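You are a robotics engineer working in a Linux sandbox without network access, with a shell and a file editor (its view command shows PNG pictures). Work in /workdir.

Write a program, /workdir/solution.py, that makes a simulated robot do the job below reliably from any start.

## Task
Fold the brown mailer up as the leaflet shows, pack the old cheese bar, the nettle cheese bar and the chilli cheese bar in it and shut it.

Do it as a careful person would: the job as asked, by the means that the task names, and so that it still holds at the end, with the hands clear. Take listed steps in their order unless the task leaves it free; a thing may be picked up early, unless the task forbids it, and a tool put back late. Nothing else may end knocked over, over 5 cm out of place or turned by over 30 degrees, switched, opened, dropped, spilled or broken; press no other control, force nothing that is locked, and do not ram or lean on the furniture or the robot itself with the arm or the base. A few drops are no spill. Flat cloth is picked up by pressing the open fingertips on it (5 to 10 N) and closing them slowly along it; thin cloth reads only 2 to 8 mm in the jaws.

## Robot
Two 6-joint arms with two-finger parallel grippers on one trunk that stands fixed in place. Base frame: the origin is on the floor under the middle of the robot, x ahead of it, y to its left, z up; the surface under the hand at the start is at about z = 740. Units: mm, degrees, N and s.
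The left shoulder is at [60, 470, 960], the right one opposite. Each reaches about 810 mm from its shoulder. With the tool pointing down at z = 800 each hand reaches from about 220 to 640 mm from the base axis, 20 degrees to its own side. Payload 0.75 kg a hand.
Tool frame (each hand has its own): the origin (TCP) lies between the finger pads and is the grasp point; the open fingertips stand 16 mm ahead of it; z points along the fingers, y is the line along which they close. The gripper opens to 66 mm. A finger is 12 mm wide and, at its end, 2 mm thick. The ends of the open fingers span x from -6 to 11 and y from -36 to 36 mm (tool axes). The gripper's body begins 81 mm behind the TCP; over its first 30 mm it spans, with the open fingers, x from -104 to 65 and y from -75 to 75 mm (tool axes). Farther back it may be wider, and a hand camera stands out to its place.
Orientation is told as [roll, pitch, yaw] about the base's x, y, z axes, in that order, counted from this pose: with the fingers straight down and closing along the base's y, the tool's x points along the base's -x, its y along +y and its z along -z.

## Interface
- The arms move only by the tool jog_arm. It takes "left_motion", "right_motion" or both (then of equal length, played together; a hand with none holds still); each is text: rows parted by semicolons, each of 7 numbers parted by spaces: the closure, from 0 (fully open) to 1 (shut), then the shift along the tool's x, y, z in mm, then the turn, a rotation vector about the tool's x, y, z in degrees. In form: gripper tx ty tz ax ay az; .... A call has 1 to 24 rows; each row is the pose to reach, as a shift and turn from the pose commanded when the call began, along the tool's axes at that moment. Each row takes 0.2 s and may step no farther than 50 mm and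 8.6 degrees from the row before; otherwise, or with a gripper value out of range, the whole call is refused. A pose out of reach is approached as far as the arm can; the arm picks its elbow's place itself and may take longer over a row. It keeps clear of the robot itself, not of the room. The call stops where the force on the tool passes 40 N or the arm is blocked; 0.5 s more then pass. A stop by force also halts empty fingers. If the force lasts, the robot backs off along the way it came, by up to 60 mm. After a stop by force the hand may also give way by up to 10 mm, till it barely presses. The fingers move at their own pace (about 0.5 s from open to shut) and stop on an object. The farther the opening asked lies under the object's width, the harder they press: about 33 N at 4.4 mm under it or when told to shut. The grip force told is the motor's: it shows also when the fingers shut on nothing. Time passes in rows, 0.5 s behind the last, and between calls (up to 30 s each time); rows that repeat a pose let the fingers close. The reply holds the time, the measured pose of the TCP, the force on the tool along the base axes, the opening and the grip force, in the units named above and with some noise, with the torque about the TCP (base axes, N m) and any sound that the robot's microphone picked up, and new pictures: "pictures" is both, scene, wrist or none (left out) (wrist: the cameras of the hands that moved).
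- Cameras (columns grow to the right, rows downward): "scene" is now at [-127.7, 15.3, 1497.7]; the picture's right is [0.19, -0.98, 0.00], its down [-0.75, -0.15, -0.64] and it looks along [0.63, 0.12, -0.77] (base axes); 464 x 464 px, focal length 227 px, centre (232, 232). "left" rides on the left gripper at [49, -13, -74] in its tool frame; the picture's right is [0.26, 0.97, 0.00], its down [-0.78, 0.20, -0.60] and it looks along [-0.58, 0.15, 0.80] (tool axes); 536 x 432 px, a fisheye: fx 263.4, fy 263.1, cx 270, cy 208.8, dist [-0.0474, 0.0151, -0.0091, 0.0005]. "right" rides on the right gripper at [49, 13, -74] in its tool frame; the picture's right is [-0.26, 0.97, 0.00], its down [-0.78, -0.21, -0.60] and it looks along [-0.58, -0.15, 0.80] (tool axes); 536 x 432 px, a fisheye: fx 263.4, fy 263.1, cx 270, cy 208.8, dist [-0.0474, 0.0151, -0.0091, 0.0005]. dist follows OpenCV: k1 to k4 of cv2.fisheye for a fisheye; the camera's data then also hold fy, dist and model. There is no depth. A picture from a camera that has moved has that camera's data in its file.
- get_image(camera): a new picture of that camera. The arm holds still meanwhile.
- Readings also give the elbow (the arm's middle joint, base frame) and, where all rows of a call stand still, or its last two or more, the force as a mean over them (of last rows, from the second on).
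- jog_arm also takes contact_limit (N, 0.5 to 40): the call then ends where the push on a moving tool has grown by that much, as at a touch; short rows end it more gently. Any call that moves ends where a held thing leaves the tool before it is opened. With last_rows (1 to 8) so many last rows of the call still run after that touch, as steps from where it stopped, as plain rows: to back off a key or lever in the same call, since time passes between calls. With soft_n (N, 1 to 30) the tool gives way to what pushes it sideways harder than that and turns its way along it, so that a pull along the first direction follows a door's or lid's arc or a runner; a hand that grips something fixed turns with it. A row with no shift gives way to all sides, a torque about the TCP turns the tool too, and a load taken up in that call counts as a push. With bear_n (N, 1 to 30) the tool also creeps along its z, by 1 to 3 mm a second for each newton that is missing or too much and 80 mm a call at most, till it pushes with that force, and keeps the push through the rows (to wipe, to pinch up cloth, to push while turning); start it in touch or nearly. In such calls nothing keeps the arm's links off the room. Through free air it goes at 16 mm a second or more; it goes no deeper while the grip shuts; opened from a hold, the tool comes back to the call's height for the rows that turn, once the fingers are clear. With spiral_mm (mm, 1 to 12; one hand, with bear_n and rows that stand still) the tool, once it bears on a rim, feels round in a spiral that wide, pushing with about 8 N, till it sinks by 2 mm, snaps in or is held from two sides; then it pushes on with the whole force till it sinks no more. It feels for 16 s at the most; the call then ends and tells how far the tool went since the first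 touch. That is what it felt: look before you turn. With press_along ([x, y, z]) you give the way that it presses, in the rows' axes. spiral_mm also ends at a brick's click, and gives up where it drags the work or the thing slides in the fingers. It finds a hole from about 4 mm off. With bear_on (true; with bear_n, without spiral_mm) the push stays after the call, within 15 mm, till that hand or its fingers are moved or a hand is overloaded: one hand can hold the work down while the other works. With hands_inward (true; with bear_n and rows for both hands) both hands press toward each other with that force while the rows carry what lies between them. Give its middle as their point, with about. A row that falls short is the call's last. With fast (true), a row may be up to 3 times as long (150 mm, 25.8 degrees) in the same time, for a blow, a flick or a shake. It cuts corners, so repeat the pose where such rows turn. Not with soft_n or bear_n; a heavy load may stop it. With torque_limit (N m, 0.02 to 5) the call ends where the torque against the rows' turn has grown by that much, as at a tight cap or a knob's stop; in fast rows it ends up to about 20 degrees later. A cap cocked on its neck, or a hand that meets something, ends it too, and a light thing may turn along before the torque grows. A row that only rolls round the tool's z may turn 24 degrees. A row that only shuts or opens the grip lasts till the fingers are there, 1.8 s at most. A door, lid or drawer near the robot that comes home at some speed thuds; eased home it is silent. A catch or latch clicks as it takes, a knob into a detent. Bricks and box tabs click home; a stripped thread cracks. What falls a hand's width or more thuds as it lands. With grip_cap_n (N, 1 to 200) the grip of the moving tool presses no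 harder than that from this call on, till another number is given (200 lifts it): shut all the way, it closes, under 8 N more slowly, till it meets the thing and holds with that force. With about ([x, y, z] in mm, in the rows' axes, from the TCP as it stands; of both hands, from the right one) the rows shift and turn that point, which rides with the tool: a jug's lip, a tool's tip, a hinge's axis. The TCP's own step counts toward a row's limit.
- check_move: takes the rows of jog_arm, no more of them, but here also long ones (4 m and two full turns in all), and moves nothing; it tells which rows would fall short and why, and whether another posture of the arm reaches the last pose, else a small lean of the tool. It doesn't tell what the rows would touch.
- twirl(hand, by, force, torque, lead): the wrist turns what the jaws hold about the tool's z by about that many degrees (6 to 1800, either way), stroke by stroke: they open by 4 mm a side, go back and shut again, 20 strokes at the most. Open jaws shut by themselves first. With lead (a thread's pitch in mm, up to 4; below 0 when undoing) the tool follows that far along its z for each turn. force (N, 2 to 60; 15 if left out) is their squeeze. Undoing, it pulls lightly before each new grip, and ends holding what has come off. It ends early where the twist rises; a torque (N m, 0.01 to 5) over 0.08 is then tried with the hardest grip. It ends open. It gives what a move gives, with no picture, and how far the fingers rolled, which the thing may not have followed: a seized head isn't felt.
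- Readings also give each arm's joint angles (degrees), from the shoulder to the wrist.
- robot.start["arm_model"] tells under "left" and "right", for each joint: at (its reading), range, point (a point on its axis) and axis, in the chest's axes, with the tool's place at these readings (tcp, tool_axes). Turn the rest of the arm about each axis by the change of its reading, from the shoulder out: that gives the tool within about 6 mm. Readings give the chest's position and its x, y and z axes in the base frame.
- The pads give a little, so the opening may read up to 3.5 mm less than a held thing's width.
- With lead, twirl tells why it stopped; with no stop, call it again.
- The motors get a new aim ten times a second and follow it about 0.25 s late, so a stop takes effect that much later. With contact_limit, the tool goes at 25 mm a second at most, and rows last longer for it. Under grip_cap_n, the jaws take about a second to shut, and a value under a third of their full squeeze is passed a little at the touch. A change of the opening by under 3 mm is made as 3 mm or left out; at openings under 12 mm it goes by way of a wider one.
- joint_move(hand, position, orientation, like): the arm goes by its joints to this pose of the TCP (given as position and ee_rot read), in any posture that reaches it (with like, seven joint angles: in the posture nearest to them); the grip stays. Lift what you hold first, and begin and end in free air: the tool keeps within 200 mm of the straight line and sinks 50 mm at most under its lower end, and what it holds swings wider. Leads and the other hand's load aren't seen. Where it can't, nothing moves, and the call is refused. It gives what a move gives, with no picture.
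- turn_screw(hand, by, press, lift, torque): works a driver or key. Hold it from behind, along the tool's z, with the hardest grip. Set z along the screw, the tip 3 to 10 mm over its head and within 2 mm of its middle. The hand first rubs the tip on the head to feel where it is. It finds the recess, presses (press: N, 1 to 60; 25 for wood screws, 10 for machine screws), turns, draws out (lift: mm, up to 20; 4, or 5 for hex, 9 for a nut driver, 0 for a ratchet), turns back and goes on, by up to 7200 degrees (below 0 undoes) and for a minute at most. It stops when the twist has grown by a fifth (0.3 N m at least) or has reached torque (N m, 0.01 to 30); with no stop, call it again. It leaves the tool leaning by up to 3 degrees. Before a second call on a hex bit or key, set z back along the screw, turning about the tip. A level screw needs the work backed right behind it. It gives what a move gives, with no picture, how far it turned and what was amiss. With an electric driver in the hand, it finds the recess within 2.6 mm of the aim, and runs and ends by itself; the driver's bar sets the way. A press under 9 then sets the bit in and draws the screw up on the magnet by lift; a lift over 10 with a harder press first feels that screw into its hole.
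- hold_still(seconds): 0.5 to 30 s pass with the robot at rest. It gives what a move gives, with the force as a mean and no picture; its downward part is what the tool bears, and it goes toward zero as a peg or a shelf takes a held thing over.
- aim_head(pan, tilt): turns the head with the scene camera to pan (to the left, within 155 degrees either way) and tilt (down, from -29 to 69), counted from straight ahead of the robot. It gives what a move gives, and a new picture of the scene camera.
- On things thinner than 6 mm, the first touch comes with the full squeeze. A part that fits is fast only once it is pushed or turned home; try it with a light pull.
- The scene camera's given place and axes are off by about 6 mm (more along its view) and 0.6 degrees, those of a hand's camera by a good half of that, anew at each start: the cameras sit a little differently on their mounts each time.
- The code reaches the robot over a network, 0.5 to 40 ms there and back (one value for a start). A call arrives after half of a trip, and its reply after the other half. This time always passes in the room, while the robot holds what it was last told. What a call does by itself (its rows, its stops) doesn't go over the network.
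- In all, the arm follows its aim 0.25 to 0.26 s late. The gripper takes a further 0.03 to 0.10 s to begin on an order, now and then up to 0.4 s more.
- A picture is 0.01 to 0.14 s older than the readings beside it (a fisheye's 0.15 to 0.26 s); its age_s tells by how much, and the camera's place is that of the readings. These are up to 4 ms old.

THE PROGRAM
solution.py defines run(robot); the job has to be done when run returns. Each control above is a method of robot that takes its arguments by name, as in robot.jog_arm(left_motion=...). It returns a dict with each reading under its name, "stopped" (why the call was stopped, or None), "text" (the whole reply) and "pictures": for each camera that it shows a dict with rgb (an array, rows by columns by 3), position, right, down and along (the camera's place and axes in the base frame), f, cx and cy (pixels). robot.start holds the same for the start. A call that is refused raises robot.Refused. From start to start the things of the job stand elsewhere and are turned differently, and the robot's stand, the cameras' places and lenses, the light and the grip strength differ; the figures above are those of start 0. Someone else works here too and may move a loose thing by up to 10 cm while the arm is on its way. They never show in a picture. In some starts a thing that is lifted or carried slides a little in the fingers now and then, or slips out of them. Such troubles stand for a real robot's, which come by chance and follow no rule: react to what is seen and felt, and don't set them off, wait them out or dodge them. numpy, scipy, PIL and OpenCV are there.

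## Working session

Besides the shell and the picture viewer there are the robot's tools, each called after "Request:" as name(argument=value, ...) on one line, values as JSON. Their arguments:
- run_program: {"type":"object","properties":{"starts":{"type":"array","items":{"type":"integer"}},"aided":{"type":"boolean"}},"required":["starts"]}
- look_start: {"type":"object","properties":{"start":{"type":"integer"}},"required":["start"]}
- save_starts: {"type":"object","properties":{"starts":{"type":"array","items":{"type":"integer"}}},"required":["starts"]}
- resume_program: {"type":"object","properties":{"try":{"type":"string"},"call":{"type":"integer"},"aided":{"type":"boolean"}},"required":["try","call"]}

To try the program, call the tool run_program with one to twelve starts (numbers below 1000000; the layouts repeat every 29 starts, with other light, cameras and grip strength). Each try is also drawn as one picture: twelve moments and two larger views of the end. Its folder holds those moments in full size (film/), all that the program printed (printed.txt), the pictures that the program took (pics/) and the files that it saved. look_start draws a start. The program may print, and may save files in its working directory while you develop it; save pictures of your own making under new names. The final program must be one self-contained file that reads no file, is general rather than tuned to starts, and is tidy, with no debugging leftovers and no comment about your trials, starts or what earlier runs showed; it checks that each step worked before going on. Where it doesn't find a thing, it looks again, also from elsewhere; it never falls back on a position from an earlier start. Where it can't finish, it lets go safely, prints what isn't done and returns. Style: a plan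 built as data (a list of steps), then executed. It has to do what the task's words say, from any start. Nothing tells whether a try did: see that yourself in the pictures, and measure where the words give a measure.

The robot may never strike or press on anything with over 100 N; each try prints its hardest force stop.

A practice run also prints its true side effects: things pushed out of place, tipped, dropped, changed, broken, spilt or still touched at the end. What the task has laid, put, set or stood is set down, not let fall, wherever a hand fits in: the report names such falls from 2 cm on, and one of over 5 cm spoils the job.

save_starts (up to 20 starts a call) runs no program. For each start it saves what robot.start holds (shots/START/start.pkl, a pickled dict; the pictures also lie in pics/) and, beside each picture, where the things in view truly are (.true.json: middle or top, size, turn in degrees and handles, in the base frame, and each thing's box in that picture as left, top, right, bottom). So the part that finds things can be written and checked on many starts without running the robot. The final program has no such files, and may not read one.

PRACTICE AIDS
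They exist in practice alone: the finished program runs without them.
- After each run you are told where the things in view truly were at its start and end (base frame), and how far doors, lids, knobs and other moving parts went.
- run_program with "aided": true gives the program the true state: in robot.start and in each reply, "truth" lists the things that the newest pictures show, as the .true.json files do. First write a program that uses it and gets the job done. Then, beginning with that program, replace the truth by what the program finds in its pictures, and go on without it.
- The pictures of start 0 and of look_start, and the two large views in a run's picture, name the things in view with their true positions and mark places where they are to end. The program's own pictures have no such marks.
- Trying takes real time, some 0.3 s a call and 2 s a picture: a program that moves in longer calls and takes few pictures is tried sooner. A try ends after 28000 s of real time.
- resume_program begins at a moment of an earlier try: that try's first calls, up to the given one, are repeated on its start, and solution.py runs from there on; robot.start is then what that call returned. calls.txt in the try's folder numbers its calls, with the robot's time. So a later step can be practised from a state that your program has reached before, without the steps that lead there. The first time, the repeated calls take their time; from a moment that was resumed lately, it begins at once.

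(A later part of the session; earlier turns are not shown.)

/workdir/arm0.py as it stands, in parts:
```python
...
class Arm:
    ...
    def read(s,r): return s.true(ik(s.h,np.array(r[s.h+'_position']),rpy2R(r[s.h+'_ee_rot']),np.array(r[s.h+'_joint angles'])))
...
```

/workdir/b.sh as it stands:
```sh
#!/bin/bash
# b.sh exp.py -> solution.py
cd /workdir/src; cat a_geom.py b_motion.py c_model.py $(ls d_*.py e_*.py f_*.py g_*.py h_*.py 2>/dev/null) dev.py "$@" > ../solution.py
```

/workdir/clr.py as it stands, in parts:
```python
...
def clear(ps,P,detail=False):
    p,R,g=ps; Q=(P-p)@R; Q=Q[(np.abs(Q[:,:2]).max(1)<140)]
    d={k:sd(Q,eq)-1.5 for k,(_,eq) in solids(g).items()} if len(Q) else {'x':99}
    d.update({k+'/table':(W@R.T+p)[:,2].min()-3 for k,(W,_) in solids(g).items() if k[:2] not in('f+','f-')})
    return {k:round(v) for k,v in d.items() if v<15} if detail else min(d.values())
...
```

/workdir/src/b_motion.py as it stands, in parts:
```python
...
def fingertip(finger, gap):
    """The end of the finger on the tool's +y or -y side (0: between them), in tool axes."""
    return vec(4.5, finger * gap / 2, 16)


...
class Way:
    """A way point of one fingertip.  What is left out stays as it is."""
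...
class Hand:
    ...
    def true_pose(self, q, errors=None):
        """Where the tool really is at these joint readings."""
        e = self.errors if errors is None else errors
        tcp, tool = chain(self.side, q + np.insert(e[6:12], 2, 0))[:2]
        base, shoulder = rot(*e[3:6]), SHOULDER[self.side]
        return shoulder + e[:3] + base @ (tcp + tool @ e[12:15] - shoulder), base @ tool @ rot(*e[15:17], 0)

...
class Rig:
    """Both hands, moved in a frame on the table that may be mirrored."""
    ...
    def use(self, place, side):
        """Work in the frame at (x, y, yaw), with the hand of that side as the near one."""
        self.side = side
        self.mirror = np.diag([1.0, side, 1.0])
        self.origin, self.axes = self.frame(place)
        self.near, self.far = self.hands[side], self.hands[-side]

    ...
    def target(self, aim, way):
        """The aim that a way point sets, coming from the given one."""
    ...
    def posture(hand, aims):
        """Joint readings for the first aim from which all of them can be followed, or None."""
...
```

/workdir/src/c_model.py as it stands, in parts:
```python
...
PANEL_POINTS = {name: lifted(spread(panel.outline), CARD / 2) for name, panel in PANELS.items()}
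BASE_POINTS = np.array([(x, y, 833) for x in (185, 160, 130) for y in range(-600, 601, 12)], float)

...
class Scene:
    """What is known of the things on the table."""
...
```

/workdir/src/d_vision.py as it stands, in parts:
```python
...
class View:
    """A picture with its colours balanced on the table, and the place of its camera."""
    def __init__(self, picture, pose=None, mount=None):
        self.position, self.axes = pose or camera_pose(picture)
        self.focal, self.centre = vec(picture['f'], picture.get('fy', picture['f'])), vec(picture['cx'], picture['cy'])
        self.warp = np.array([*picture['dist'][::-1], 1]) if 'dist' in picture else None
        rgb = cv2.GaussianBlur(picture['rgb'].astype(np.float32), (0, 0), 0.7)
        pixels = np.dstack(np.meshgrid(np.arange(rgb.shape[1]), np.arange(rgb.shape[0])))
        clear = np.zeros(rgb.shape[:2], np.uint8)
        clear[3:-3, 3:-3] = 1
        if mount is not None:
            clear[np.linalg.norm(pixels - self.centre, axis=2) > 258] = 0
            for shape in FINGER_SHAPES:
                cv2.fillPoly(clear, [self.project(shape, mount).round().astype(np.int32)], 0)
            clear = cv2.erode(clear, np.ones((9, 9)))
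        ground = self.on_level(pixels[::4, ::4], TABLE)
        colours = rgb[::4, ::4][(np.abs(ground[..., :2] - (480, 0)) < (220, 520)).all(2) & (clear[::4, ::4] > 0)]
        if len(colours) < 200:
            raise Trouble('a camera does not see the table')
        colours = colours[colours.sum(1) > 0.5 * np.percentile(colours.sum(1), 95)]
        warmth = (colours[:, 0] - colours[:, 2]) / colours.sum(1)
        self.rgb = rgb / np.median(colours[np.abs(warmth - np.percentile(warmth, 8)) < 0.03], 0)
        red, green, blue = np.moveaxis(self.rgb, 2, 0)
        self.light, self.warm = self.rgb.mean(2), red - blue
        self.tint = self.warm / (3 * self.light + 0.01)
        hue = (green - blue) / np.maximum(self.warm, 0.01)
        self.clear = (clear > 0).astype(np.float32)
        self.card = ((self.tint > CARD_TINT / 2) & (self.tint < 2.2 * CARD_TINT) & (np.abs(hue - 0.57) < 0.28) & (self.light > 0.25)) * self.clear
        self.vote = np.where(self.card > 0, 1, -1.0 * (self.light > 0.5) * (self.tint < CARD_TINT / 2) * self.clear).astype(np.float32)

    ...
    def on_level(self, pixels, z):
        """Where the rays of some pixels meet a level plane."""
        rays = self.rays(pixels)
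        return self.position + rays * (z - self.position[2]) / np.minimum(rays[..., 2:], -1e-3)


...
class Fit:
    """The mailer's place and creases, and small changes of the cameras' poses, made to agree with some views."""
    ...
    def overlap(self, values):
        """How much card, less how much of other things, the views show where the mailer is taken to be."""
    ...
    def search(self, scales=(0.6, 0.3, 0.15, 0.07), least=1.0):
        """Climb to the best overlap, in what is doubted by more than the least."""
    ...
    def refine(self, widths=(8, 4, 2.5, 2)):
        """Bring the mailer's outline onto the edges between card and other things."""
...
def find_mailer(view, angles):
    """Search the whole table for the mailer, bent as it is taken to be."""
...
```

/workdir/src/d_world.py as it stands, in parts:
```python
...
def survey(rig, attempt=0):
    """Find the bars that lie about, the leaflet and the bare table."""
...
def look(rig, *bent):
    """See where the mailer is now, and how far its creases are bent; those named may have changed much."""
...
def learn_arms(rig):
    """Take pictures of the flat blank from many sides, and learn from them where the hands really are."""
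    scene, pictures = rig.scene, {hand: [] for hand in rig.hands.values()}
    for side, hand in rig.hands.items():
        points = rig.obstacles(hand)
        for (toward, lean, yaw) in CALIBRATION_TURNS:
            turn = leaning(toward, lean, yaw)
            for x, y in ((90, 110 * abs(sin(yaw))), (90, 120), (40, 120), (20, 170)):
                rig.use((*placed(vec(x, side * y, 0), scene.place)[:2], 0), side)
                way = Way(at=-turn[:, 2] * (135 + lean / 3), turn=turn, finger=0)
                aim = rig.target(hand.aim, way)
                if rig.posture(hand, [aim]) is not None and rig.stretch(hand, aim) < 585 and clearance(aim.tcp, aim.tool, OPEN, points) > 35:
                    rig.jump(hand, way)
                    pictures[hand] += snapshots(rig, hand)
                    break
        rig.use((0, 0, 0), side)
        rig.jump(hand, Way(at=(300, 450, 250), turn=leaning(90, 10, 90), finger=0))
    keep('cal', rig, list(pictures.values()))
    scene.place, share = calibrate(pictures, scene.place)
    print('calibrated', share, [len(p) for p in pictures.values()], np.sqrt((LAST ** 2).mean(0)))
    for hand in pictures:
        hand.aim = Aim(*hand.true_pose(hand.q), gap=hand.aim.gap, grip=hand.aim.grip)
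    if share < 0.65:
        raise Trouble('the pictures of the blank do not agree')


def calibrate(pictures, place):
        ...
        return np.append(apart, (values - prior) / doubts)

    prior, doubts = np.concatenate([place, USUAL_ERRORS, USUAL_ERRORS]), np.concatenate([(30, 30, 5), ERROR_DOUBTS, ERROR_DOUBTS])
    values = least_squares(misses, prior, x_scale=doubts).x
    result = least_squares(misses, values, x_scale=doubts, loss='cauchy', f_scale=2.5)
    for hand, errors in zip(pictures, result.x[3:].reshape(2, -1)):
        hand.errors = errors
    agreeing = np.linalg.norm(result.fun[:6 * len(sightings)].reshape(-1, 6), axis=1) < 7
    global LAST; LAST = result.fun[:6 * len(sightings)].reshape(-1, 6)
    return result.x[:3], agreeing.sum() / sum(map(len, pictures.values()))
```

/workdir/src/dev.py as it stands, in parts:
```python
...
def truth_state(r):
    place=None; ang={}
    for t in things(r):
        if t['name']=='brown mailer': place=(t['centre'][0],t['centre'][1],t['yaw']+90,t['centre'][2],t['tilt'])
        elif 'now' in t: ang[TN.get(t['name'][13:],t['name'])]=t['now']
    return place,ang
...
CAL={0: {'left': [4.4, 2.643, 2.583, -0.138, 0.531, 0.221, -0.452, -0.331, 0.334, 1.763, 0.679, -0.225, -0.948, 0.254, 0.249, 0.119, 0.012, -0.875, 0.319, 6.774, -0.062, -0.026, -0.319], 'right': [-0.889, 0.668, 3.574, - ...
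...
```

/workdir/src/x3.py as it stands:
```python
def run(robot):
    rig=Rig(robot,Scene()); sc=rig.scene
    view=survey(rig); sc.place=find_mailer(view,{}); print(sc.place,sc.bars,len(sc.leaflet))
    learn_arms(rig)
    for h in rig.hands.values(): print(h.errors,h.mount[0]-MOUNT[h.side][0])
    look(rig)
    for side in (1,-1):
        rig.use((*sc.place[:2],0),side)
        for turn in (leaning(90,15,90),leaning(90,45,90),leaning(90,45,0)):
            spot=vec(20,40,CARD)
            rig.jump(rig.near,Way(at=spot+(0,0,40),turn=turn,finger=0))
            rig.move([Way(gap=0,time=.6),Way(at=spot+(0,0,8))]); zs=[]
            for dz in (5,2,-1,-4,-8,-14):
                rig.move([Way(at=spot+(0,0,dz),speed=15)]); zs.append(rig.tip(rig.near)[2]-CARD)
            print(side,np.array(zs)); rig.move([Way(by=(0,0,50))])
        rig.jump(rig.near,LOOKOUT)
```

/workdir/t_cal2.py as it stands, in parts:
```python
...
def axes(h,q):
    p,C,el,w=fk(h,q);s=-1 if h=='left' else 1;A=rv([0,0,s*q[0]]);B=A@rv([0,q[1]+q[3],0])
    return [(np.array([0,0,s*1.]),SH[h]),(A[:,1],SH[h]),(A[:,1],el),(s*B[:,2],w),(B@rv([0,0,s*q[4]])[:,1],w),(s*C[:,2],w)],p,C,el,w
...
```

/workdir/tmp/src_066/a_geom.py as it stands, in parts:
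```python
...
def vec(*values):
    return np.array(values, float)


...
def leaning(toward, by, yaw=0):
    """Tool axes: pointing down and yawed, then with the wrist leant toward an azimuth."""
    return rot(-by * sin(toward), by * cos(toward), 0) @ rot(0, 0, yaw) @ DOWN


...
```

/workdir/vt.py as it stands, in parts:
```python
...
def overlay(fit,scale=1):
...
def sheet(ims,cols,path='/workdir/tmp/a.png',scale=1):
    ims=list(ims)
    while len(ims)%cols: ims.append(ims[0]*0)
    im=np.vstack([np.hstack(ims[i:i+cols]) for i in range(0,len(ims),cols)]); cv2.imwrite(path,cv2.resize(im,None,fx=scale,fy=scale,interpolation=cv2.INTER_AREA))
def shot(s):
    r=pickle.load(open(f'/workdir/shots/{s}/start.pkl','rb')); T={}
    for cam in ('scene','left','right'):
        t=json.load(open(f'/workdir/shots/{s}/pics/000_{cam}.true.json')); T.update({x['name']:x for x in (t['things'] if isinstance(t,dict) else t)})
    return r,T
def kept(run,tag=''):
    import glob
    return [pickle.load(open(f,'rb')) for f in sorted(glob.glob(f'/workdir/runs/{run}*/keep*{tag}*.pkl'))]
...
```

```bash
cd /workdir && cat tmp/x1_pack.py src/x1.py src/x2.py; cat dry.py; nproc
```

```text
def run(robot):
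    A={'back':86,'front':86,**{(k,s):v for s in (1,-1) for k,v in (('back ear',90),('front ear',90),('outer',90),('top',88),('inner',92))}}
    P=(377,20,-2)
    rig=begin(robot,19,side=1,place=P,angles=A); sc=rig.scene
    sc.bars={'old':vec(411,369,-141),'nettle':vec(654,180,-92),'chilli':vec(436,-393,121)}
    if not robot.start.get('fake'): resync(rig)
    LE=[(180,l) for l in (16,22,28)]+[(0,28)]
    for name,y in (('old',-58),('nettle',58),('chilli',0)):
        bar=sc.bars.pop(name)
        g=plan_grasp(rig,bar,LE)
        if g is None:
            g=plan_grasp(rig,bar,[(y_,l) for y_ in (0,180) for l in (34,40,46)]); print(name,'far',g[0].name,g[1:])
            take(rig,*g); at,turn=grasp(*g[2:]); bar=vec(500,300,g[1][2]); rig.use(bar,g[0].side)
            rig.jump(g[0],Way(at=at+(0,0,70),turn=turn)); rig.move([Way(at=at+(0,0,10)),Way(at=at-(0,0,1),speed=20),Way(time=.4)],carrying=True); g[0].loaded=False
            rig.move([Way(gap=OPEN,time=.6),Way(time=.4),Way(by=(0,0,60))],grip_cap_n=200); say(rig,'moved')
            g=plan_grasp(rig,bar,LE)
        print(name,g[0].name,g[1:])
        take(rig,*g); locate(rig,g[0].side,P); put_in(rig,*g[2:],y*g[0].side)
def run(robot):
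    A={'back':89,'front':89,'tuck':60,**{(k,s):v for s in (1,-1) for k,v in (('back ear',90),('front ear',90),('outer',90),('top',88),('inner',92),('wing',92))}}
    P=(382,22,-2)
    rig=begin(robot,19,side=1,place=P,angles=A); sc=rig.scene; fake=robot.start.get('fake')
    if not fake: resync(rig)
    else: rig.jump(rig.far,Way(at=(23,-174,145),turn=leaning(-90,62,90),finger=0))
    rig.jump(rig.far,Way(at=(0,-250,145)))
    close_lid(rig); rig.wait(10); say(rig,'later'); print(truth(rig.reply))
def run(robot):
    rig=begin(robot,19,side=1,place=(370,39,-5)); rig.use((0,0,0),1)
    L,R=rig.near,rig.far
    rig.jump(L,Way(at=(380,200,200),turn=leaning(0,0,0),finger=0))
    out=[]
    for yaw in (0,90):
        rig.jump(L,Way(at=(380,200,200),turn=leaning(0,0,yaw),finger=0))
        rig.jump(R,Way(at=(380,-10,230),turn=leaning(-90,55,90),finger=0))
        r=robot.get_image(camera='right'); out.append((r['pictures']['right'],L.true_pose(L.joints(rig.reply)),R.true_pose(R.joints(rig.reply)),chain(-1,R.joints(rig.reply))[:2]))
    pickle.dump(out,open('hand.pkl','wb'))
"""offline dry run: python3 dry.py [draw rows...]  (runs solution.py against a kinematic robot, prints clearances)"""
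import sys, pickle, numpy as np, cv2, itertools
from scipy.spatial import ConvexHull
G={}; exec(open('solution.py').read(),G); globals().update({k:v for k,v in G.items() if not k.startswith('__')})
def box(x,y,z): return np.array(list(itertools.product(x,y,z)),float)
def parts(gap):
    f=np.array([(10,0,16),(-1,0,16),(10,2.5,16),(-1,2.5,16),(19,25,-34),(19,3,-34),(-18,25,-34),(-18,3,-34),(22,28,-72),(22,4,-72),(-24,4,-75),(-24,28,-75)],float)+[0,gap/2,0]
    return {'f+':f,'f-':f*[1,-1,1],'rail':box((-25,25),(-75,75),(-81,-100)),'motor':box((-45,35),(-35,35),(-81,-140)),'d405':box((-104,-60),(-21,21),(-92,-135)),'fish':box((35,65),(-28,28),(-70,-105)),'wrist':box((-28,28),(-28,28),(-140,-220))}
def cloud(v,step=6):
    h=ConvexHull(v); P=[]
    for a,b in {tuple(sorted((s[i],s[(i+1)%3]))) for s in h.simplices for i in range(3)}: P.append(np.linspace(v[a],v[b],int(np.linalg.norm(v[a]-v[b])/step)+2))
    return np.concatenate(P),h.equations
_c={}
def solids(gap):
    g=round(gap)
    if g not in _c: _c[g]={k:cloud(v) for k,v in parts(g).items()}
    return _c[g]
PP={}
for n,p in PANELS.items():
    o=p.outline; X,Y=np.meshgrid(np.arange(o[:,0].min(),o[:,0].max(),3.),np.arange(o[:,1].min(),o[:,1].max(),3.))
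    P=[q for q in zip(X.ravel(),Y.ravel()) if cv2.pointPolygonTest(o.astype(np.float32),q,False)>=0]+[tuple(q) for a,b in zip(o,np.roll(o,1,0)) for q in np.linspace(a,b,20)]
    PP[n]=np.c_[np.array(P),np.full(len(P),1.5)]
def sd(P,eq): return (P@eq[:,:3].T+eq[:,3]).max(1).min()
BASE=cloud(box((-100,185),(-600,600),(790,833)),1e9)[1]
class Fake:
    class Refused(Exception): pass
    def __init__(s,start):
        s.start=pickle.load(open('shots/%d/start.pkl'%start,'rb')); s.t=0; s.start['fake']=True; s.q={}; s.gap={}; s.place=(0,0,0); s.angles={}; s.snaps=[]; s.worst={}; s.rig=None; s.lim={}
        for n in ('left','right'): s.q[n]=np.array(s.start[n+'_joint angles']); s.gap[n]=66.
    def reply(s):
        r={'stopped':None,'time_s':s.t,'pictures':{},'fake':True}
        for n,sd_ in (('left',1),('right',-1)):
            p,R=chain(sd_,s.q[n])[:2]; r.update({n+'_position':p.tolist(),n+'_ee_rot':Rotation.from_matrix(R@DOWN).as_euler('xyz',degrees=True).tolist(),n+'_joint angles':s.q[n].tolist(),n+'_opening':round(s.rig.hands[sd_].aim.gap,1) if s.rig else 66,n+'_wrist_force':[0,0,0],n+'_finger_force':0})
        return r
    def check(s,aims):
        pose={h:(a.tcp,a.tool,a.gap) for h,a in aims.items()}; F=folded(s.angles); B=rot(0,0,s.place[2]); o=vec(*s.place[:2],740); s.snaps.append((pose,dict(s.angles),s.place))
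        def note(k,v): s.worst[k]=min(s.worst.get(k,99),v)
        for h,(p,R,g) in pose.items():
            for k,(P,eq) in solids(g).items():
                W=P@R.T+p; nm=h.name[0]+'.'+k
                note(nm+'/table',(W[P[:,2]<8][:,2]).min()-740); note(nm+'/base',sd(W,BASE))
                for n in PANELS:
                    Q=((PP[n]@F[n][0].T+F[n][1])@B.T+o-p)@R; note(nm+'/'+(short(n) if n not in('floor',) else 'fl'),sd(Q,eq)-1.5)
                if h.side>0:
                    p2,R2,g2=pose[s.rig.hands[-1]]
                    for k2,(P2,eq2) in solids(g2).items(): note(nm+'/r.'+k2,min(sd((W-p2)@R2,eq2),sd((P2@R2.T+p2-p)@R,eq)))
    def report(s,tag):
        print('   %-10s t=%.0f #%d'%(tag,s.t,len(s.snaps)-1),' '.join('%s:%.0f'%(k,v) for k,v in sorted(s.worst.items(),key=lambda x:x[1]) if v<(2 if '.f+' in k[:4] or '.f-' in k[:4] else 12) and not (k[2]=='f' and k[3] in '+-' and v>-2.5 and '/r.' not in k))[:230],'|',' '.join('%s reach%.0f q4[%.0f,%.0f] q5[%.0f,%.0f] q6[%.0f,%.0f]'%(n[0],max(np.linalg.norm(chain(1,q)[3][4]-SHOULDER[1]) for q in Q),*[f(np.array(Q)[:,j]) for j in (4,5,6) for f in (min,max)]) for n,Q in s.lim.items())); s.worst={}; s.lim={}
    def joint_move(s,hand,position,orientation,like):
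        h=s.rig.hands[1 if hand=='left' else -1]; q0=s.q[hand]; q1=np.array(like)
        for t in np.linspace(0,1,9)[1:]:
            aims={x:x.aim for x in s.rig.hands.values()}; aims[h]=Aim(*h.true_pose(q0+(q1-q0)*t),gap=h.aim.gap); s.check(aims)
        s.t+=.8+np.abs(q1-q0).max()/60; s.q[hand]=q1; return s.reply()
    def jog_arm(s,**k):
        for n in ('left','right'):
            if n+'_motion' in k:
                rows=np.array([[float(x) for x in r.split()] for r in k[n+'_motion'].split(';')]); d=np.diff(np.vstack([np.zeros(7),rows]),axis=0)
                st=[np.linalg.norm(rotvec(rot(*a[4:]).T@rot(*b[4:]))) for a,b in zip(np.vstack([np.zeros(7),rows]),rows)]
                if np.linalg.norm(d[:,1:4],axis=1).max()>50 or max(st)>8.6: print('   REFUSED step',np.linalg.norm(d[:,1:4],axis=1).max(),max(st))
                s.q[n]=s.rig.hands[1 if n=='left' else -1].q
        s.t+=len(rows)*.2+.5; return s.reply()
    def hold_still(s,seconds): s.t+=seconds; return s.reply()
    def get_image(s,camera): return s.reply()
fake=Fake(19)
_move=Rig.move; _init=Rig.__init__
def init(self,robot,scene): _init(self,robot,scene); fake.rig=self
def move(self,near=(),far=(),**o):
    paths={h:self.path(h.aim,w) for h,w in ((self.near,near),(self.far,far)) if w}; n=max(map(len,paths.values()))
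    for i in range(n):
        aims={h:h.aim for h in self.hands.values()}; aims.update({h:p[min(i,len(p)-1)] for h,p in paths.items()})
        if i%2==1 or i==n-1: fake.check(aims)
    for h,p in paths.items():
        q=h.q
        for a in p:
            op=h.readings_for(a.tcp,a.tool)
            if op: q2=nearest(op,q); q=q+wrap(q2-q); fake.lim.setdefault(h.name,[]).append(q)
    _move(self,near,far,**o)
Rig.__init__=init; Rig.move=move
def say_(rig,tag,hand=None):
    fake.report(tag); fake.angles.update(G.get('EXPECT',{}).get(tag,{}))
G['say']=say_; G['FAKE']=fake
def draw(idx):
    out=[]
    for i in idx:
        pose,ang,place=fake.snaps[i]; F=folded(ang); B=rot(0,0,place[2]); o=vec(*place[:2],740); row=[]
        for V,c0 in ((np.array([[0,-1,0],[-1,0,0],[0,0,1.]]),(260,260)),(np.array([[0,-1,0],[0,0,-1],[-1,0,0.]]),(260,380)),(np.array([[1,0,0],[0,0,-1],[0,-1,0.]]),(200,380))):
            im=np.full((400,480,3),255,np.uint8); pr=lambda P:((((P-o)@V.T)[:,:2]+c0)*8).astype(np.int32)
            for n,p in PANELS.items(): cv2.polylines(im,[pr((np.c_[p.outline,np.full(len(p.outline),1.5)]@F[n][0].T+F[n][1])@B.T+o)],True,(30,100,170),1,cv2.LINE_AA,3)
            for h,(p,R,g) in pose.items():
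                for k,v in parts(g).items(): cv2.polylines(im,[cv2.convexHull(pr(v@R.T+p))],True,(200,0,0) if h.side>0 else (0,130,0),1,cv2.LINE_AA,3)
            cv2.polylines(im,[cv2.convexHull(pr(box((-100,185),(-600,600),(790,833))))],True,(180,180,180),1,8,3); cv2.putText(im,str(i),(5,15),0,.5,(0,0,0)); row.append(im)
        out.append(np.hstack(row))
    cv2.imwrite('tmp/a.png',np.vstack(out))
try: G['run'](fake)
except Trouble as e: fake.report('TROUBLE'); print(e)
if len(sys.argv)>1: draw([int(x) for x in sys.argv[1:]])
2
```

```bash
cd /workdir && ls runs/069*/ && cat > tmp/t9.py <<'E'
exec(open('/workdir/vt.py').read())
k=kept('069','scene')[0]; pic=k['data'][0]
print(truth_state({'truth':k['truth']}))
v=View(pic)
t=time.time(); p=find_mailer(v,{}); print(p,time.time()-t)
f=Fit([v],p,{},50,{},(0,0)); print(f.overlap(f.values))
g=Fit([v],vec(259,-102,-6),{},50,{},(0,0)); print(g.overlap(g.values), g.search((.4,.2,.1,.04)), g.place)
a=overlay(f,1.5)+overlay(g,1.5)
m=np.zeros_like(a[0]); vv=cv2.resize(((v.vote+1)*127).astype(np.uint8),None,fx=1.5,fy=1.5); m[:vv.shape[0],:vv.shape[1]]=vv[...,None]
sheet(a+[m],3,scale=.7)
E
python3 tmp/t9.py
```

```text
calls.txt
film
film.png
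keep01_scene.pkl
keep02_cal.pkl
pics
printed.txt
solution.py
((259.0, -102.0, -6.0, 741.0, 0), {('inner', -1): 0.0, ('top', -1): 0.0, ('back ear', -1): 0.0, ('outer', -1): -0.0, ('wing', -1): 0.0, ('front ear', -1): -0.0, 'back': -0.0, 'lid': -0.0, ('inner', 1): 0.0})
[ 388.33 -156.55  124.  ] 0.2811603546142578
4194.0
3910.0 4131.808 [ 279.  -114.    -5.2]
```

View /workdir/tmp/a.png

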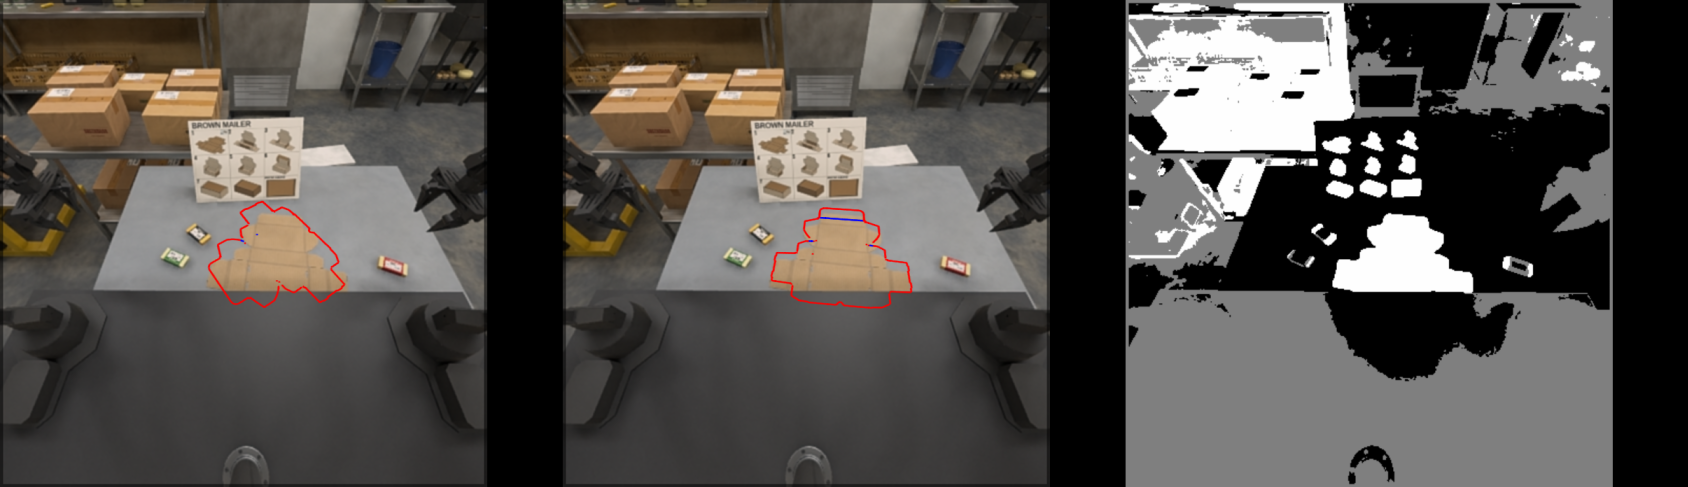

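```bash
cd /workdir && python3 - <<'E'
import re
p='src/d_vision.py'; s=open(p).read()
s=s.replace("""            clear = cv2.erode(clear, np.ones((9, 9)))
""","""            clear = cv2.erode(clear, np.ones((9, 9)))
        else:
            clear[self.on_level(pixels, BASE_TOP)[..., 0] < BASE_EDGE + 8] = 0
""")
open(p,'w').write(s)
p='src/c_model.py'; s=open(p).read()
s=s.replace("BASE_POINTS = np.array([(x, y, 833) for x in (185, 160, 130)","BASE_EDGE, BASE_TOP = 185, 833      # the robot's base plate overhangs the table\nBASE_POINTS = np.array([(BASE_EDGE - x, y, BASE_TOP) for x in (0, 25, 55)")
open(p,'w').write(s)
E
cat > tmp/t9.py <<'E'
exec(open('/workdir/vt.py').read())
k=kept('069','scene')[0]; pic=k['data'][0]
v=View(pic); print(find_mailer(v,{}))
ims=[]
for s in range(29):
    r,T=shot(s); v=View(r['pictures']['scene']); p=find_mailer(v,{}); m=T['brown mailer']; tp=vec(*m['centre'][:2],m['yaw']+90)
    f=Fit([v],p,{},15,{},(0,0)); f.refine((4,2.5,2))
    print(s,np.round(tp),np.round(p-tp),np.round(f.place-tp),'%.2f/%d'%(f.match,f.seen))
    if s%4==0: ims+=[overlay(f,1.5)[0][200:520,100:600]]
sheet(ims,4,scale=.8)
E
python3 tmp/t9.py
```

```text
[ 245.6  -109.39   -6.8 ]
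0 [294.  18.  12.] [ 8. 11.  0.] [10. 11. -0.] 0.98/328
1 [366.  64. -11.] [-2.  8. -1.] [-1.  5. -0.] 0.97/379
2 [306.  81.  -7.] [-14.   4.  -1.] [-12.   3.  -0.] 0.97/323
3 [324. -38.  -2.] [2. 1. 1.] [4. 1. 1.] 0.98/370
4 [369. -18. -27.] [-2. -6. -1.] [-2. -7. -0.] 0.93/389
5 [252.   9.   6.] [-3. 17. -0.] [-1. 17. -1.] 0.99/290
6 [378.  -1.  32.] [-2. -7. -0.] [-2. -7. -1.] 0.98/375
7 [374.  99. -26.] [6. 1. 0.] [6. 2. 0.] 0.98/364
8 [311.  98.   6.] [ -3. -13.   1.] [  0. -13.   0.] 0.96/337
9 [ 274. -137.   23.] [2. 9. 1.] [4. 8. 1.] 0.96/310
10 [357. -19. -26.] [4. 0. 0.] [ 5.  4. -1.] 0.95/373
11 [342. -30.  16.] [-13.   6.  -1.] [-11.   7.  -1.] 0.97/359
12 [ 259. -102.   -6.] [-12.  -5.  -1.] [-10.  -6.  -1.] 0.98/290
13 [322.  71.  -9.] [-11.   7.  -1.] [-8.  9. -0.] 0.96/329
14 [367. -11.  29.] [15.  6. -0.] [16.  5. -0.] 0.88/398
15 [295. -10. -26.] [ 8.  1. -1.] [ 9.  0. -0.] 0.95/318
16 [322.  -2.  30.] [ 9. -5.  1.] [10. -6.  1.] 0.99/359
17 [355.  78. -27.] [-5.  3. -1.] [-3.  3. -1.] 0.99/361
18 [339. -81. -22.] [14. 18. -1.] [14. 17.  0.] 0.99/383
19 [370.  39.  -5.] [10. 19. -1.] [12. 18. -1.] 0.99/427
20 [349.  52. -40.] [14.  1. -1.] [12.  0. -0.] 0.99/367
21 [287.  14.   1.] [ 9. -2.  1.] [ 9. -2.  0.] 0.99/332
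22 [353.  81. -10.] [2. 2. 1.] [4. 0. 1.] 0.96/398
23 [331. -40. -20.] [ 1. -3. -0.] [ 3. -2. -1.] 0.97/341
24 [348. -67.   6.] [-1.  0.  0.] [ 1. -0. -0.] 0.99/388
25 [321. -53. -16.] [11. -6. -1.] [12. -6. -1.] 0.96/359
26 [289. 158.  -8.] [ 4. 19. -1.] [ 6. 18. -1.] 0.96/325
27 [282. -78. -20.] [  2. -13.   1.] [  2. -13.   0.] 0.97/318
28 [326.  60. -14.] [12.  5.  0.] [12.  6. -0.] 0.97/327
```

View /workdir/tmp/a.png

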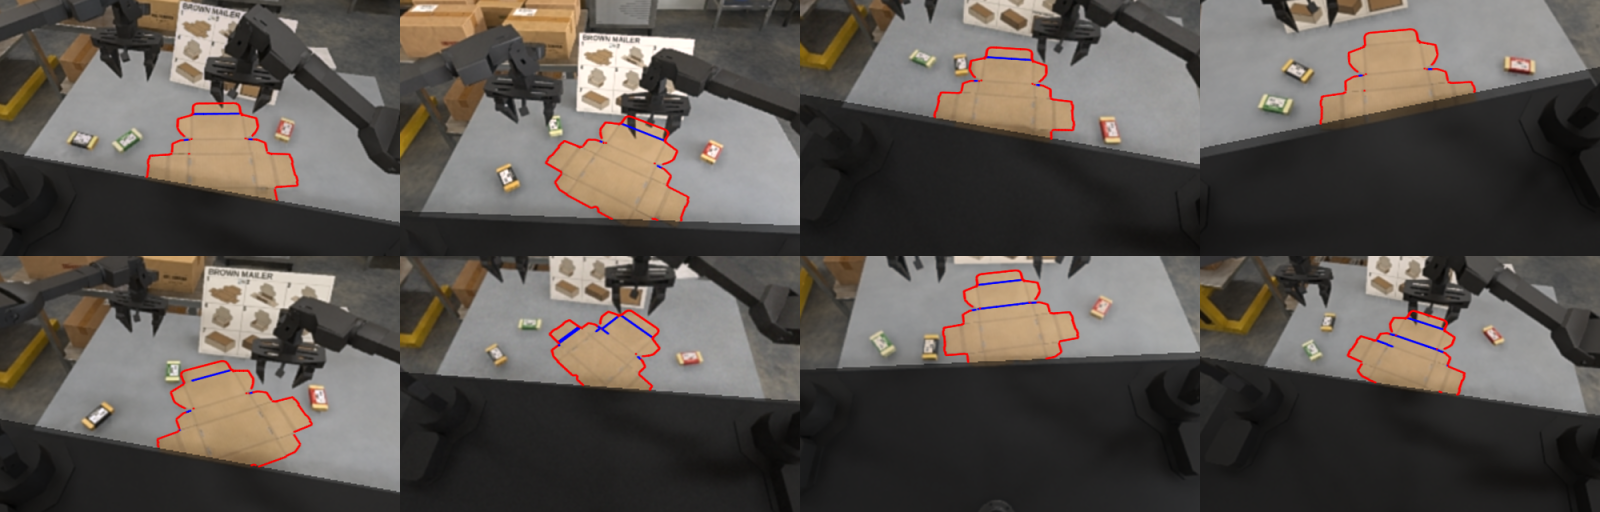

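```bash
cd /workdir && python3 - <<'E'
p='src/d_world.py'; s=open(p).read()
s=s.replace("print('calibrated', share, [len(p) for p in pictures.values()], np.sqrt((LAST ** 2).mean(0)))","print('calibrated', share, [len(p) for p in pictures.values()])")
s=s.replace("    global LAST; LAST = result.fun[:6 * len(sightings)].reshape(-1, 6)\n","")
open(p,'w').write(s)
E
./b.sh x3.py
```

```text
(no output)
```

Request:
run_program(starts=[12,20], aided=true)

```text
start 12: the program ran to its end; ended at 165 s after 153 calls; force stops 0; side effects: none; picture: runs/070_start12/film.png
truly, at the start (base frame, mm): brown mailer middle [259.0, -102.0, 741.0], turned -96.0 degrees; old cheese bar middle [441.0, 177.0, 749.0], turned -132.0 degrees; brown mailer inside top [263.0, -102.0, 743.0], turned -96.0 degrees; nettle cheese bar middle [337.0, 247.0, 749.0], turned 65.0 degrees; chilli cheese bar middle [308.0, -491.0, 749.0], turned -114.0 degrees; brown mailer left back ear middle [360.0, 14.0, 741.0], turned to 0.0 degrees (shut 90.0, open 0.0); brown mailer left wall top middle [278.0, 63.0, 741.0], turned to 0.0 degrees (shut 90.0, open 0.0); brown mailer left inner wall middle [281.0, 95.0, 741.0], turned to 0.0 degrees (shut 90.0, open 0.0); brown mailer left outer wall middle [274.0, 30.0, 741.0], turned to -0.0 degrees (shut 90.0, open 0.0); brown mailer left lid wing middle [447.0, -9.0, 741.0], turned to 0.0 degrees (shut 90.0, open 0.0); brown mailer left front ear middle [187.0, 33.0, 741.0], turned to -0.0 degrees (shut 90.0, open 0.0); brown mailer back wall middle [347.0, -112.0, 741.0], turned to -0.0 degrees (shut 90.0, open 0.0); brown mailer right back ear middle [332.0, -237.0, 741.0], turned to 0.0 degrees (shut 90.0, open 0.0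); brown mailer right lid wing middle [422.0, -235.0, 741.0], turned to 0.0 degrees (shut 90.0, open 0.0); brown mailer lid middle [433.0, -122.0, 741.0], turned to -0.0 degrees (shut 90.0, open 0.0); brown mailer right outer wall middle [244.0, -234.0, 741.0], turned to -0.0 degrees (shut 90.0, open 0.0)
truly, at the end (base frame, mm): brown mailer middle [262.0, -109.0, 742.0], turned -96.0 degrees; old cheese bar middle [441.0, 177.0, 749.0], turned -132.0 degrees; brown mailer inside top [266.0, -109.0, 743.0], turned -96.0 degrees; nettle cheese bar middle [337.0, 247.0, 749.0], turned 65.0 degrees; chilli cheese bar middle [308.0, -491.0, 749.0], turned -114.0 degrees; brown mailer right inner wall middle [241.0, -306.0, 742.0], turned to 0.7 degrees (shut 90.0, open 0.0); brown mailer right wall top middle [244.0, -274.0, 742.0], turned to 0.5 degrees (shut 90.0, open 0.0); brown mailer left inner wall middle [284.0, 88.0, 742.0], turned to 0.3 degrees (shut 90.0, open 0.0); brown mailer left wall top middle [281.0, 56.0, 742.0], turned to 0.4 degrees (shut 90.0, open 0.0); brown mailer right outer wall middle [248.0, -241.0, 742.0], turned to 0.0 degrees (shut 90.0, open 0.0); brown mailer left outer wall middle [277.0, 24.0, 742.0], turned to -0.0 degrees (shut 90.0, open 0.0); brown mailer left front ear middle [190.0, 26.0, 742.0], turned to 0.1 degrees (shut 90.0, open 0.0); brown mailer right back ear middle [335.0, -244.0, 742.0], turned to 0.5 degrees (shut 90.0, open 0.0); brown mailer right front ear middle [162.0, -224.0, 742.0], turned to 0.5 degrees (shut 90.0, open 0.0); brown mailer left back ear middle [363.0, 7.0, 742.0], turned to 0.2 degrees (shut 90.0, open 0.0); brown mailer right lid wing middle [425.0, -241.0, 742.0], turned to -0.1 degrees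 (shut 90.0, open 0.0)
truly, parts that move: brown mailer left back ear turns from 90 (shut) to 0 (open) degrees: 0 at the start, 0 to 0.2 on the way, 0.2 at the end; brown mailer left wall top turns from 90 (shut) to 0 (open) degrees: 0 at the start, 0 to 0.4 on the way, 0.4 at the end; brown mailer left inner wall turns from 90 (shut) to 0 (open) degrees: 0 at the start, 0 to 0.4 on the way, 0.3 at the end; brown mailer left outer wall turns from 90 (shut) to 0 (open) degrees: -0 at the start, -0.5 to -0 on the way, -0 at the end; brown mailer left lid wing turns from 90 (shut) to 0 (open) degrees: 0 at the start, 0 to 0 on the way, 0 at the end; brown mailer left front ear turns from 90 (shut) to 0 (open) degrees: -0 at the start, -0 to 0.1 on the way, 0.1 at the end; brown mailer back wall turns from 90 (shut) to 0 (open) degrees: -0 at the start, -0 to 0.9 on the way, -0 at the end; brown mailer right back ear turns from 90 (shut) to 0 (open) degrees: 0 at the start, 0 to 0.5 on the way, 0.5 at the end
[ 245.6 -109.4   -6.8] {'old': array([426.7, 173.2,  45. ]), 'nettle': array([328.3, 241.2,  60. ]), 'chilli': array([ 290.4, -502.5,   60. ])} 672
calibrated 1.0 [8, 8]
[-0.1  1.5  2.4 -0.2  0.1  0.  -0.1  0.6  0.6 -1.2  0.5  1.1 -0.9  0.4 -0.3  0.   0. ] [-2.  -0.3  5.7]
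[ 0.  -1.6  1.4  0.3  0.5 -0.1 -0.3  0.2 -0.2  1.1  1.  -4.7 -0.6  0.1 -0.5  0.1 -0.3] [-0.4  0.5 -0.4]
91 look 255,-100,-6 d-3.9,1.7,-0.3 m0.94/278 
1 [5.1 2.6 2.3 2.4 2.2 2. ]
1 [8.9 7.3 5.2 5.1 5.  5. ]
1 [8.5 5.6 2.3 1.2 1.1 0.9]
-1 [4.1 2.6 2.3 2.2 2.3 2.5]
-1 [6.8 5.9 5.7 5.3 5.5 5.3]
-1 [6.8 3.9 1.8 1.9 1.5 0.9]

start 20: the program ran to its end; ended at 163 s after 150 calls; force stops 0; side effects: none; picture: runs/070_start20/film.png
truly, at the start (base frame, mm): brown mailer middle [349.0, 52.0, 741.0], turned -130.0 degrees; old cheese bar middle [326.0, 443.0, 749.0], turned 44.0 degrees; brown mailer inside top [352.0, 50.0, 743.0], turned -130.0 degrees; nettle cheese bar middle [490.0, 349.0, 749.0], turned 94.0 degrees; chilli cheese bar middle [375.0, -298.0, 749.0], turned 103.0 degrees; brown mailer left front ear middle [363.0, 205.0, 741.0], turned to -0.0 degrees (shut 90.0, open 0.0); brown mailer left inner wall middle [476.0, 204.0, 741.0], turned to 0.0 degrees (shut 90.0, open 0.0); brown mailer left wall top middle [455.0, 180.0, 741.0], turned to 0.0 degrees (shut 90.0, open 0.0); brown mailer right outer wall middle [263.0, -50.0, 741.0], turned to -0.0 degrees (shut 90.0, open 0.0); brown mailer right wall top middle [242.0, -75.0, 741.0], turned to 0.0 degrees (shut 90.0, open 0.0); brown mailer right back ear middle [335.0, -100.0, 741.0], turned to 0.0 degrees (shut 90.0, open 0.0); brown mailer left outer wall middle [434.0, 154.0, 741.0], turned to -0.0 degrees (shut 90.0, open 0.0); brown mailer right inner wall middle [221.0, -100.0, 741.0], turned to 0.0 degrees (shut 90.0, open 0.0); brown mailer right front ear middle [201.0, 12.0, 741.0], turned to -0.0 degrees (shut 90.0, open 0.0); brown mailer back wall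 middle [417.0, -5.0, 741.0], turned to -0.0 degrees (shut 90.0, open 0.0); brown mailer right lid wing middle [411.0, -148.0, 741.0], turned to 0.0 degrees (shut 90.0, open 0.0)
truly, at the end (base frame, mm): brown mailer middle [359.0, 50.0, 742.0], turned -130.0 degrees; old cheese bar middle [326.0, 443.0, 749.0], turned 44.0 degrees; brown mailer inside top [362.0, 48.0, 743.0], turned -130.0 degrees; nettle cheese bar middle [490.0, 349.0, 749.0], turned 94.0 degrees; chilli cheese bar middle [375.0, -298.0, 749.0], turned 103.0 degrees; brown mailer right back ear middle [346.0, -102.0, 742.0], turned to 0.0 degrees (shut 90.0, open 0.0); brown mailer left front ear middle [373.0, 203.0, 742.0], turned to 0.0 degrees (shut 90.0, open 0.0); brown mailer right lid wing middle [423.0, -150.0, 742.0], turned to 0.0 degrees (shut 90.0, open 0.0); brown mailer right wall top middle [253.0, -77.0, 742.0], turned to -0.0 degrees (shut 90.0, open 0.0); brown mailer right outer wall middle [274.0, -52.0, 742.0], turned to 0.0 degrees (shut 90.0, open 0.0); brown mailer right inner wall middle [233.0, -102.0, 742.0], turned to -0.0 degrees (shut 90.0, open 0.0); brown mailer left outer wall middle [444.0, 153.0, 742.0], turned to 0.0 degrees (shut 90.0, open 0.0); brown mailer left wall top middle [465.0, 178.0, 742.0], turned to 0.0 degrees (shut 90.0, open 0.0); brown mailer front wall middle [291.0, 107.0, 742.0], turned to 0.0 degrees (shut 90.0, open 0.0); brown mailer left inner wall middle [486.0, 203.0, 742.0], turned to 0.0 degrees (shut 90.0, open 0.0); brown mailer back wall middle [428.0, -6.0, 742.0], turned to -0.0 degrees (shut 90.0, open 0.0)
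truly, parts that move: brown mailer left front ear turns from 90 (shut) to 0 (open) degrees: -0 at the start, -0 to -0 on the way, 0 at the end; brown mailer left inner wall turns from 90 (shut) to 0 (open) degrees: 0 at the start, 0 to 0 on the way, 0 at the end; brown mailer left wall top turns from 90 (shut) to 0 (open) degrees: 0 at the start, 0 to 0 on the way, 0 at the end; brown mailer right outer wall turns from 90 (shut) to 0 (open) degrees: -0 at the start, -0 to -0 on the way, 0 at the end; brown mailer right wall top turns from 90 (shut) to 0 (open) degrees: 0 at the start, 0 to 0 on the way, -0 at the end; brown mailer right back ear turns from 90 (shut) to 0 (open) degrees: 0 at the start, 0 to 0 on the way, 0 at the end; brown mailer left outer wall turns from 90 (shut) to 0 (open) degrees: -0 at the start, -0 to -0 on the way, 0 at the end; brown mailer right inner wall turns from 90 (shut) to 0 (open) degrees: 0 at the start, 0 to 0 on the way, -0 at the end
[361.1  53.3 -40.8] {'old': array([339.7, 446.9,  45. ]), 'nettle': array([503., 349.,  90.]), 'chilli': array([ 384. , -302.4,  105. ])} 861
calibrated 1.0 [8, 8]
[-0.4  4.1  1.9  0.1  0.2  0.  -0.1  0.4 -0.7  2.   0.8 -3.9 -0.7  0.2 -1.1 -0.1 -0.2] [-2.5  3.2  0.2]
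[ 0.5 -4.1 -1.5  0.6  0.8 -0.4 -0.9 -0.1 -0.6  2.7  3.3 -3.9 -0.8  0.5 -0.8  0.1  0.1] [ 3.5  0.4 -2.1]
90 look 345,52,-40 d-4.3,-0.0,-0.3 m0.93/424 
1 [4.7 2.1 1.9 1.9 1.9 1.9]
1 [6.8 5.  5.1 4.7 4.8 4.6]
1 [6.3 3.6 1.2 1.1 0.9 0.7]
-1 [7.3 4.4 3.  2.8 2.5 2.5]
-1 [7.4 5.9 5.8 5.5 5.8 5.6]
-1 [6.8 4.1 2.3 2.3 1.9 2.2]
```

```bash
cd /workdir && cat > src/x3.py <<'E'
def run(robot):
    rig=Rig(robot,Scene()); sc=rig.scene
    view=survey(rig); sc.place=find_mailer(view,{}); print(sc.place,sc.bars,len(sc.leaflet))
    learn_arms(rig)
    look(rig)
    tp=vec(*truth_state(robot.start)[0][:3])
    for side in (1,-1):
        h=rig.hands[side]; old=np.array(CAL[19][h.name][:17])
        for turn,at in ((leaning(90,15,90),(20,40,3)),(leaning(90,45,90),(20,200,3)),(leaning(90,45,0),(-25,100,50)),(leaning(90,2,0),(87,100,3)),(leaning(180,2,90),(-59,35,3)),(leaning(180,15,180),(-37,100,42)),(leaning(90,62,-90),(60,120,100))):
            rig.use(sc.place,side); aim=rig.target(h.aim,Way(at=vec(*at),turn=turn,finger=0)); q=rig.posture(h,[aim])
            if q is None: continue
            p,R=h.true_pose(q,old); rig.use(tp,side)
            print(side,at,rig.axes.T@(p+R@fingertip(0,66)-rig.origin)-at)
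E
./b.sh x3.py
```

```text
(no output)
```

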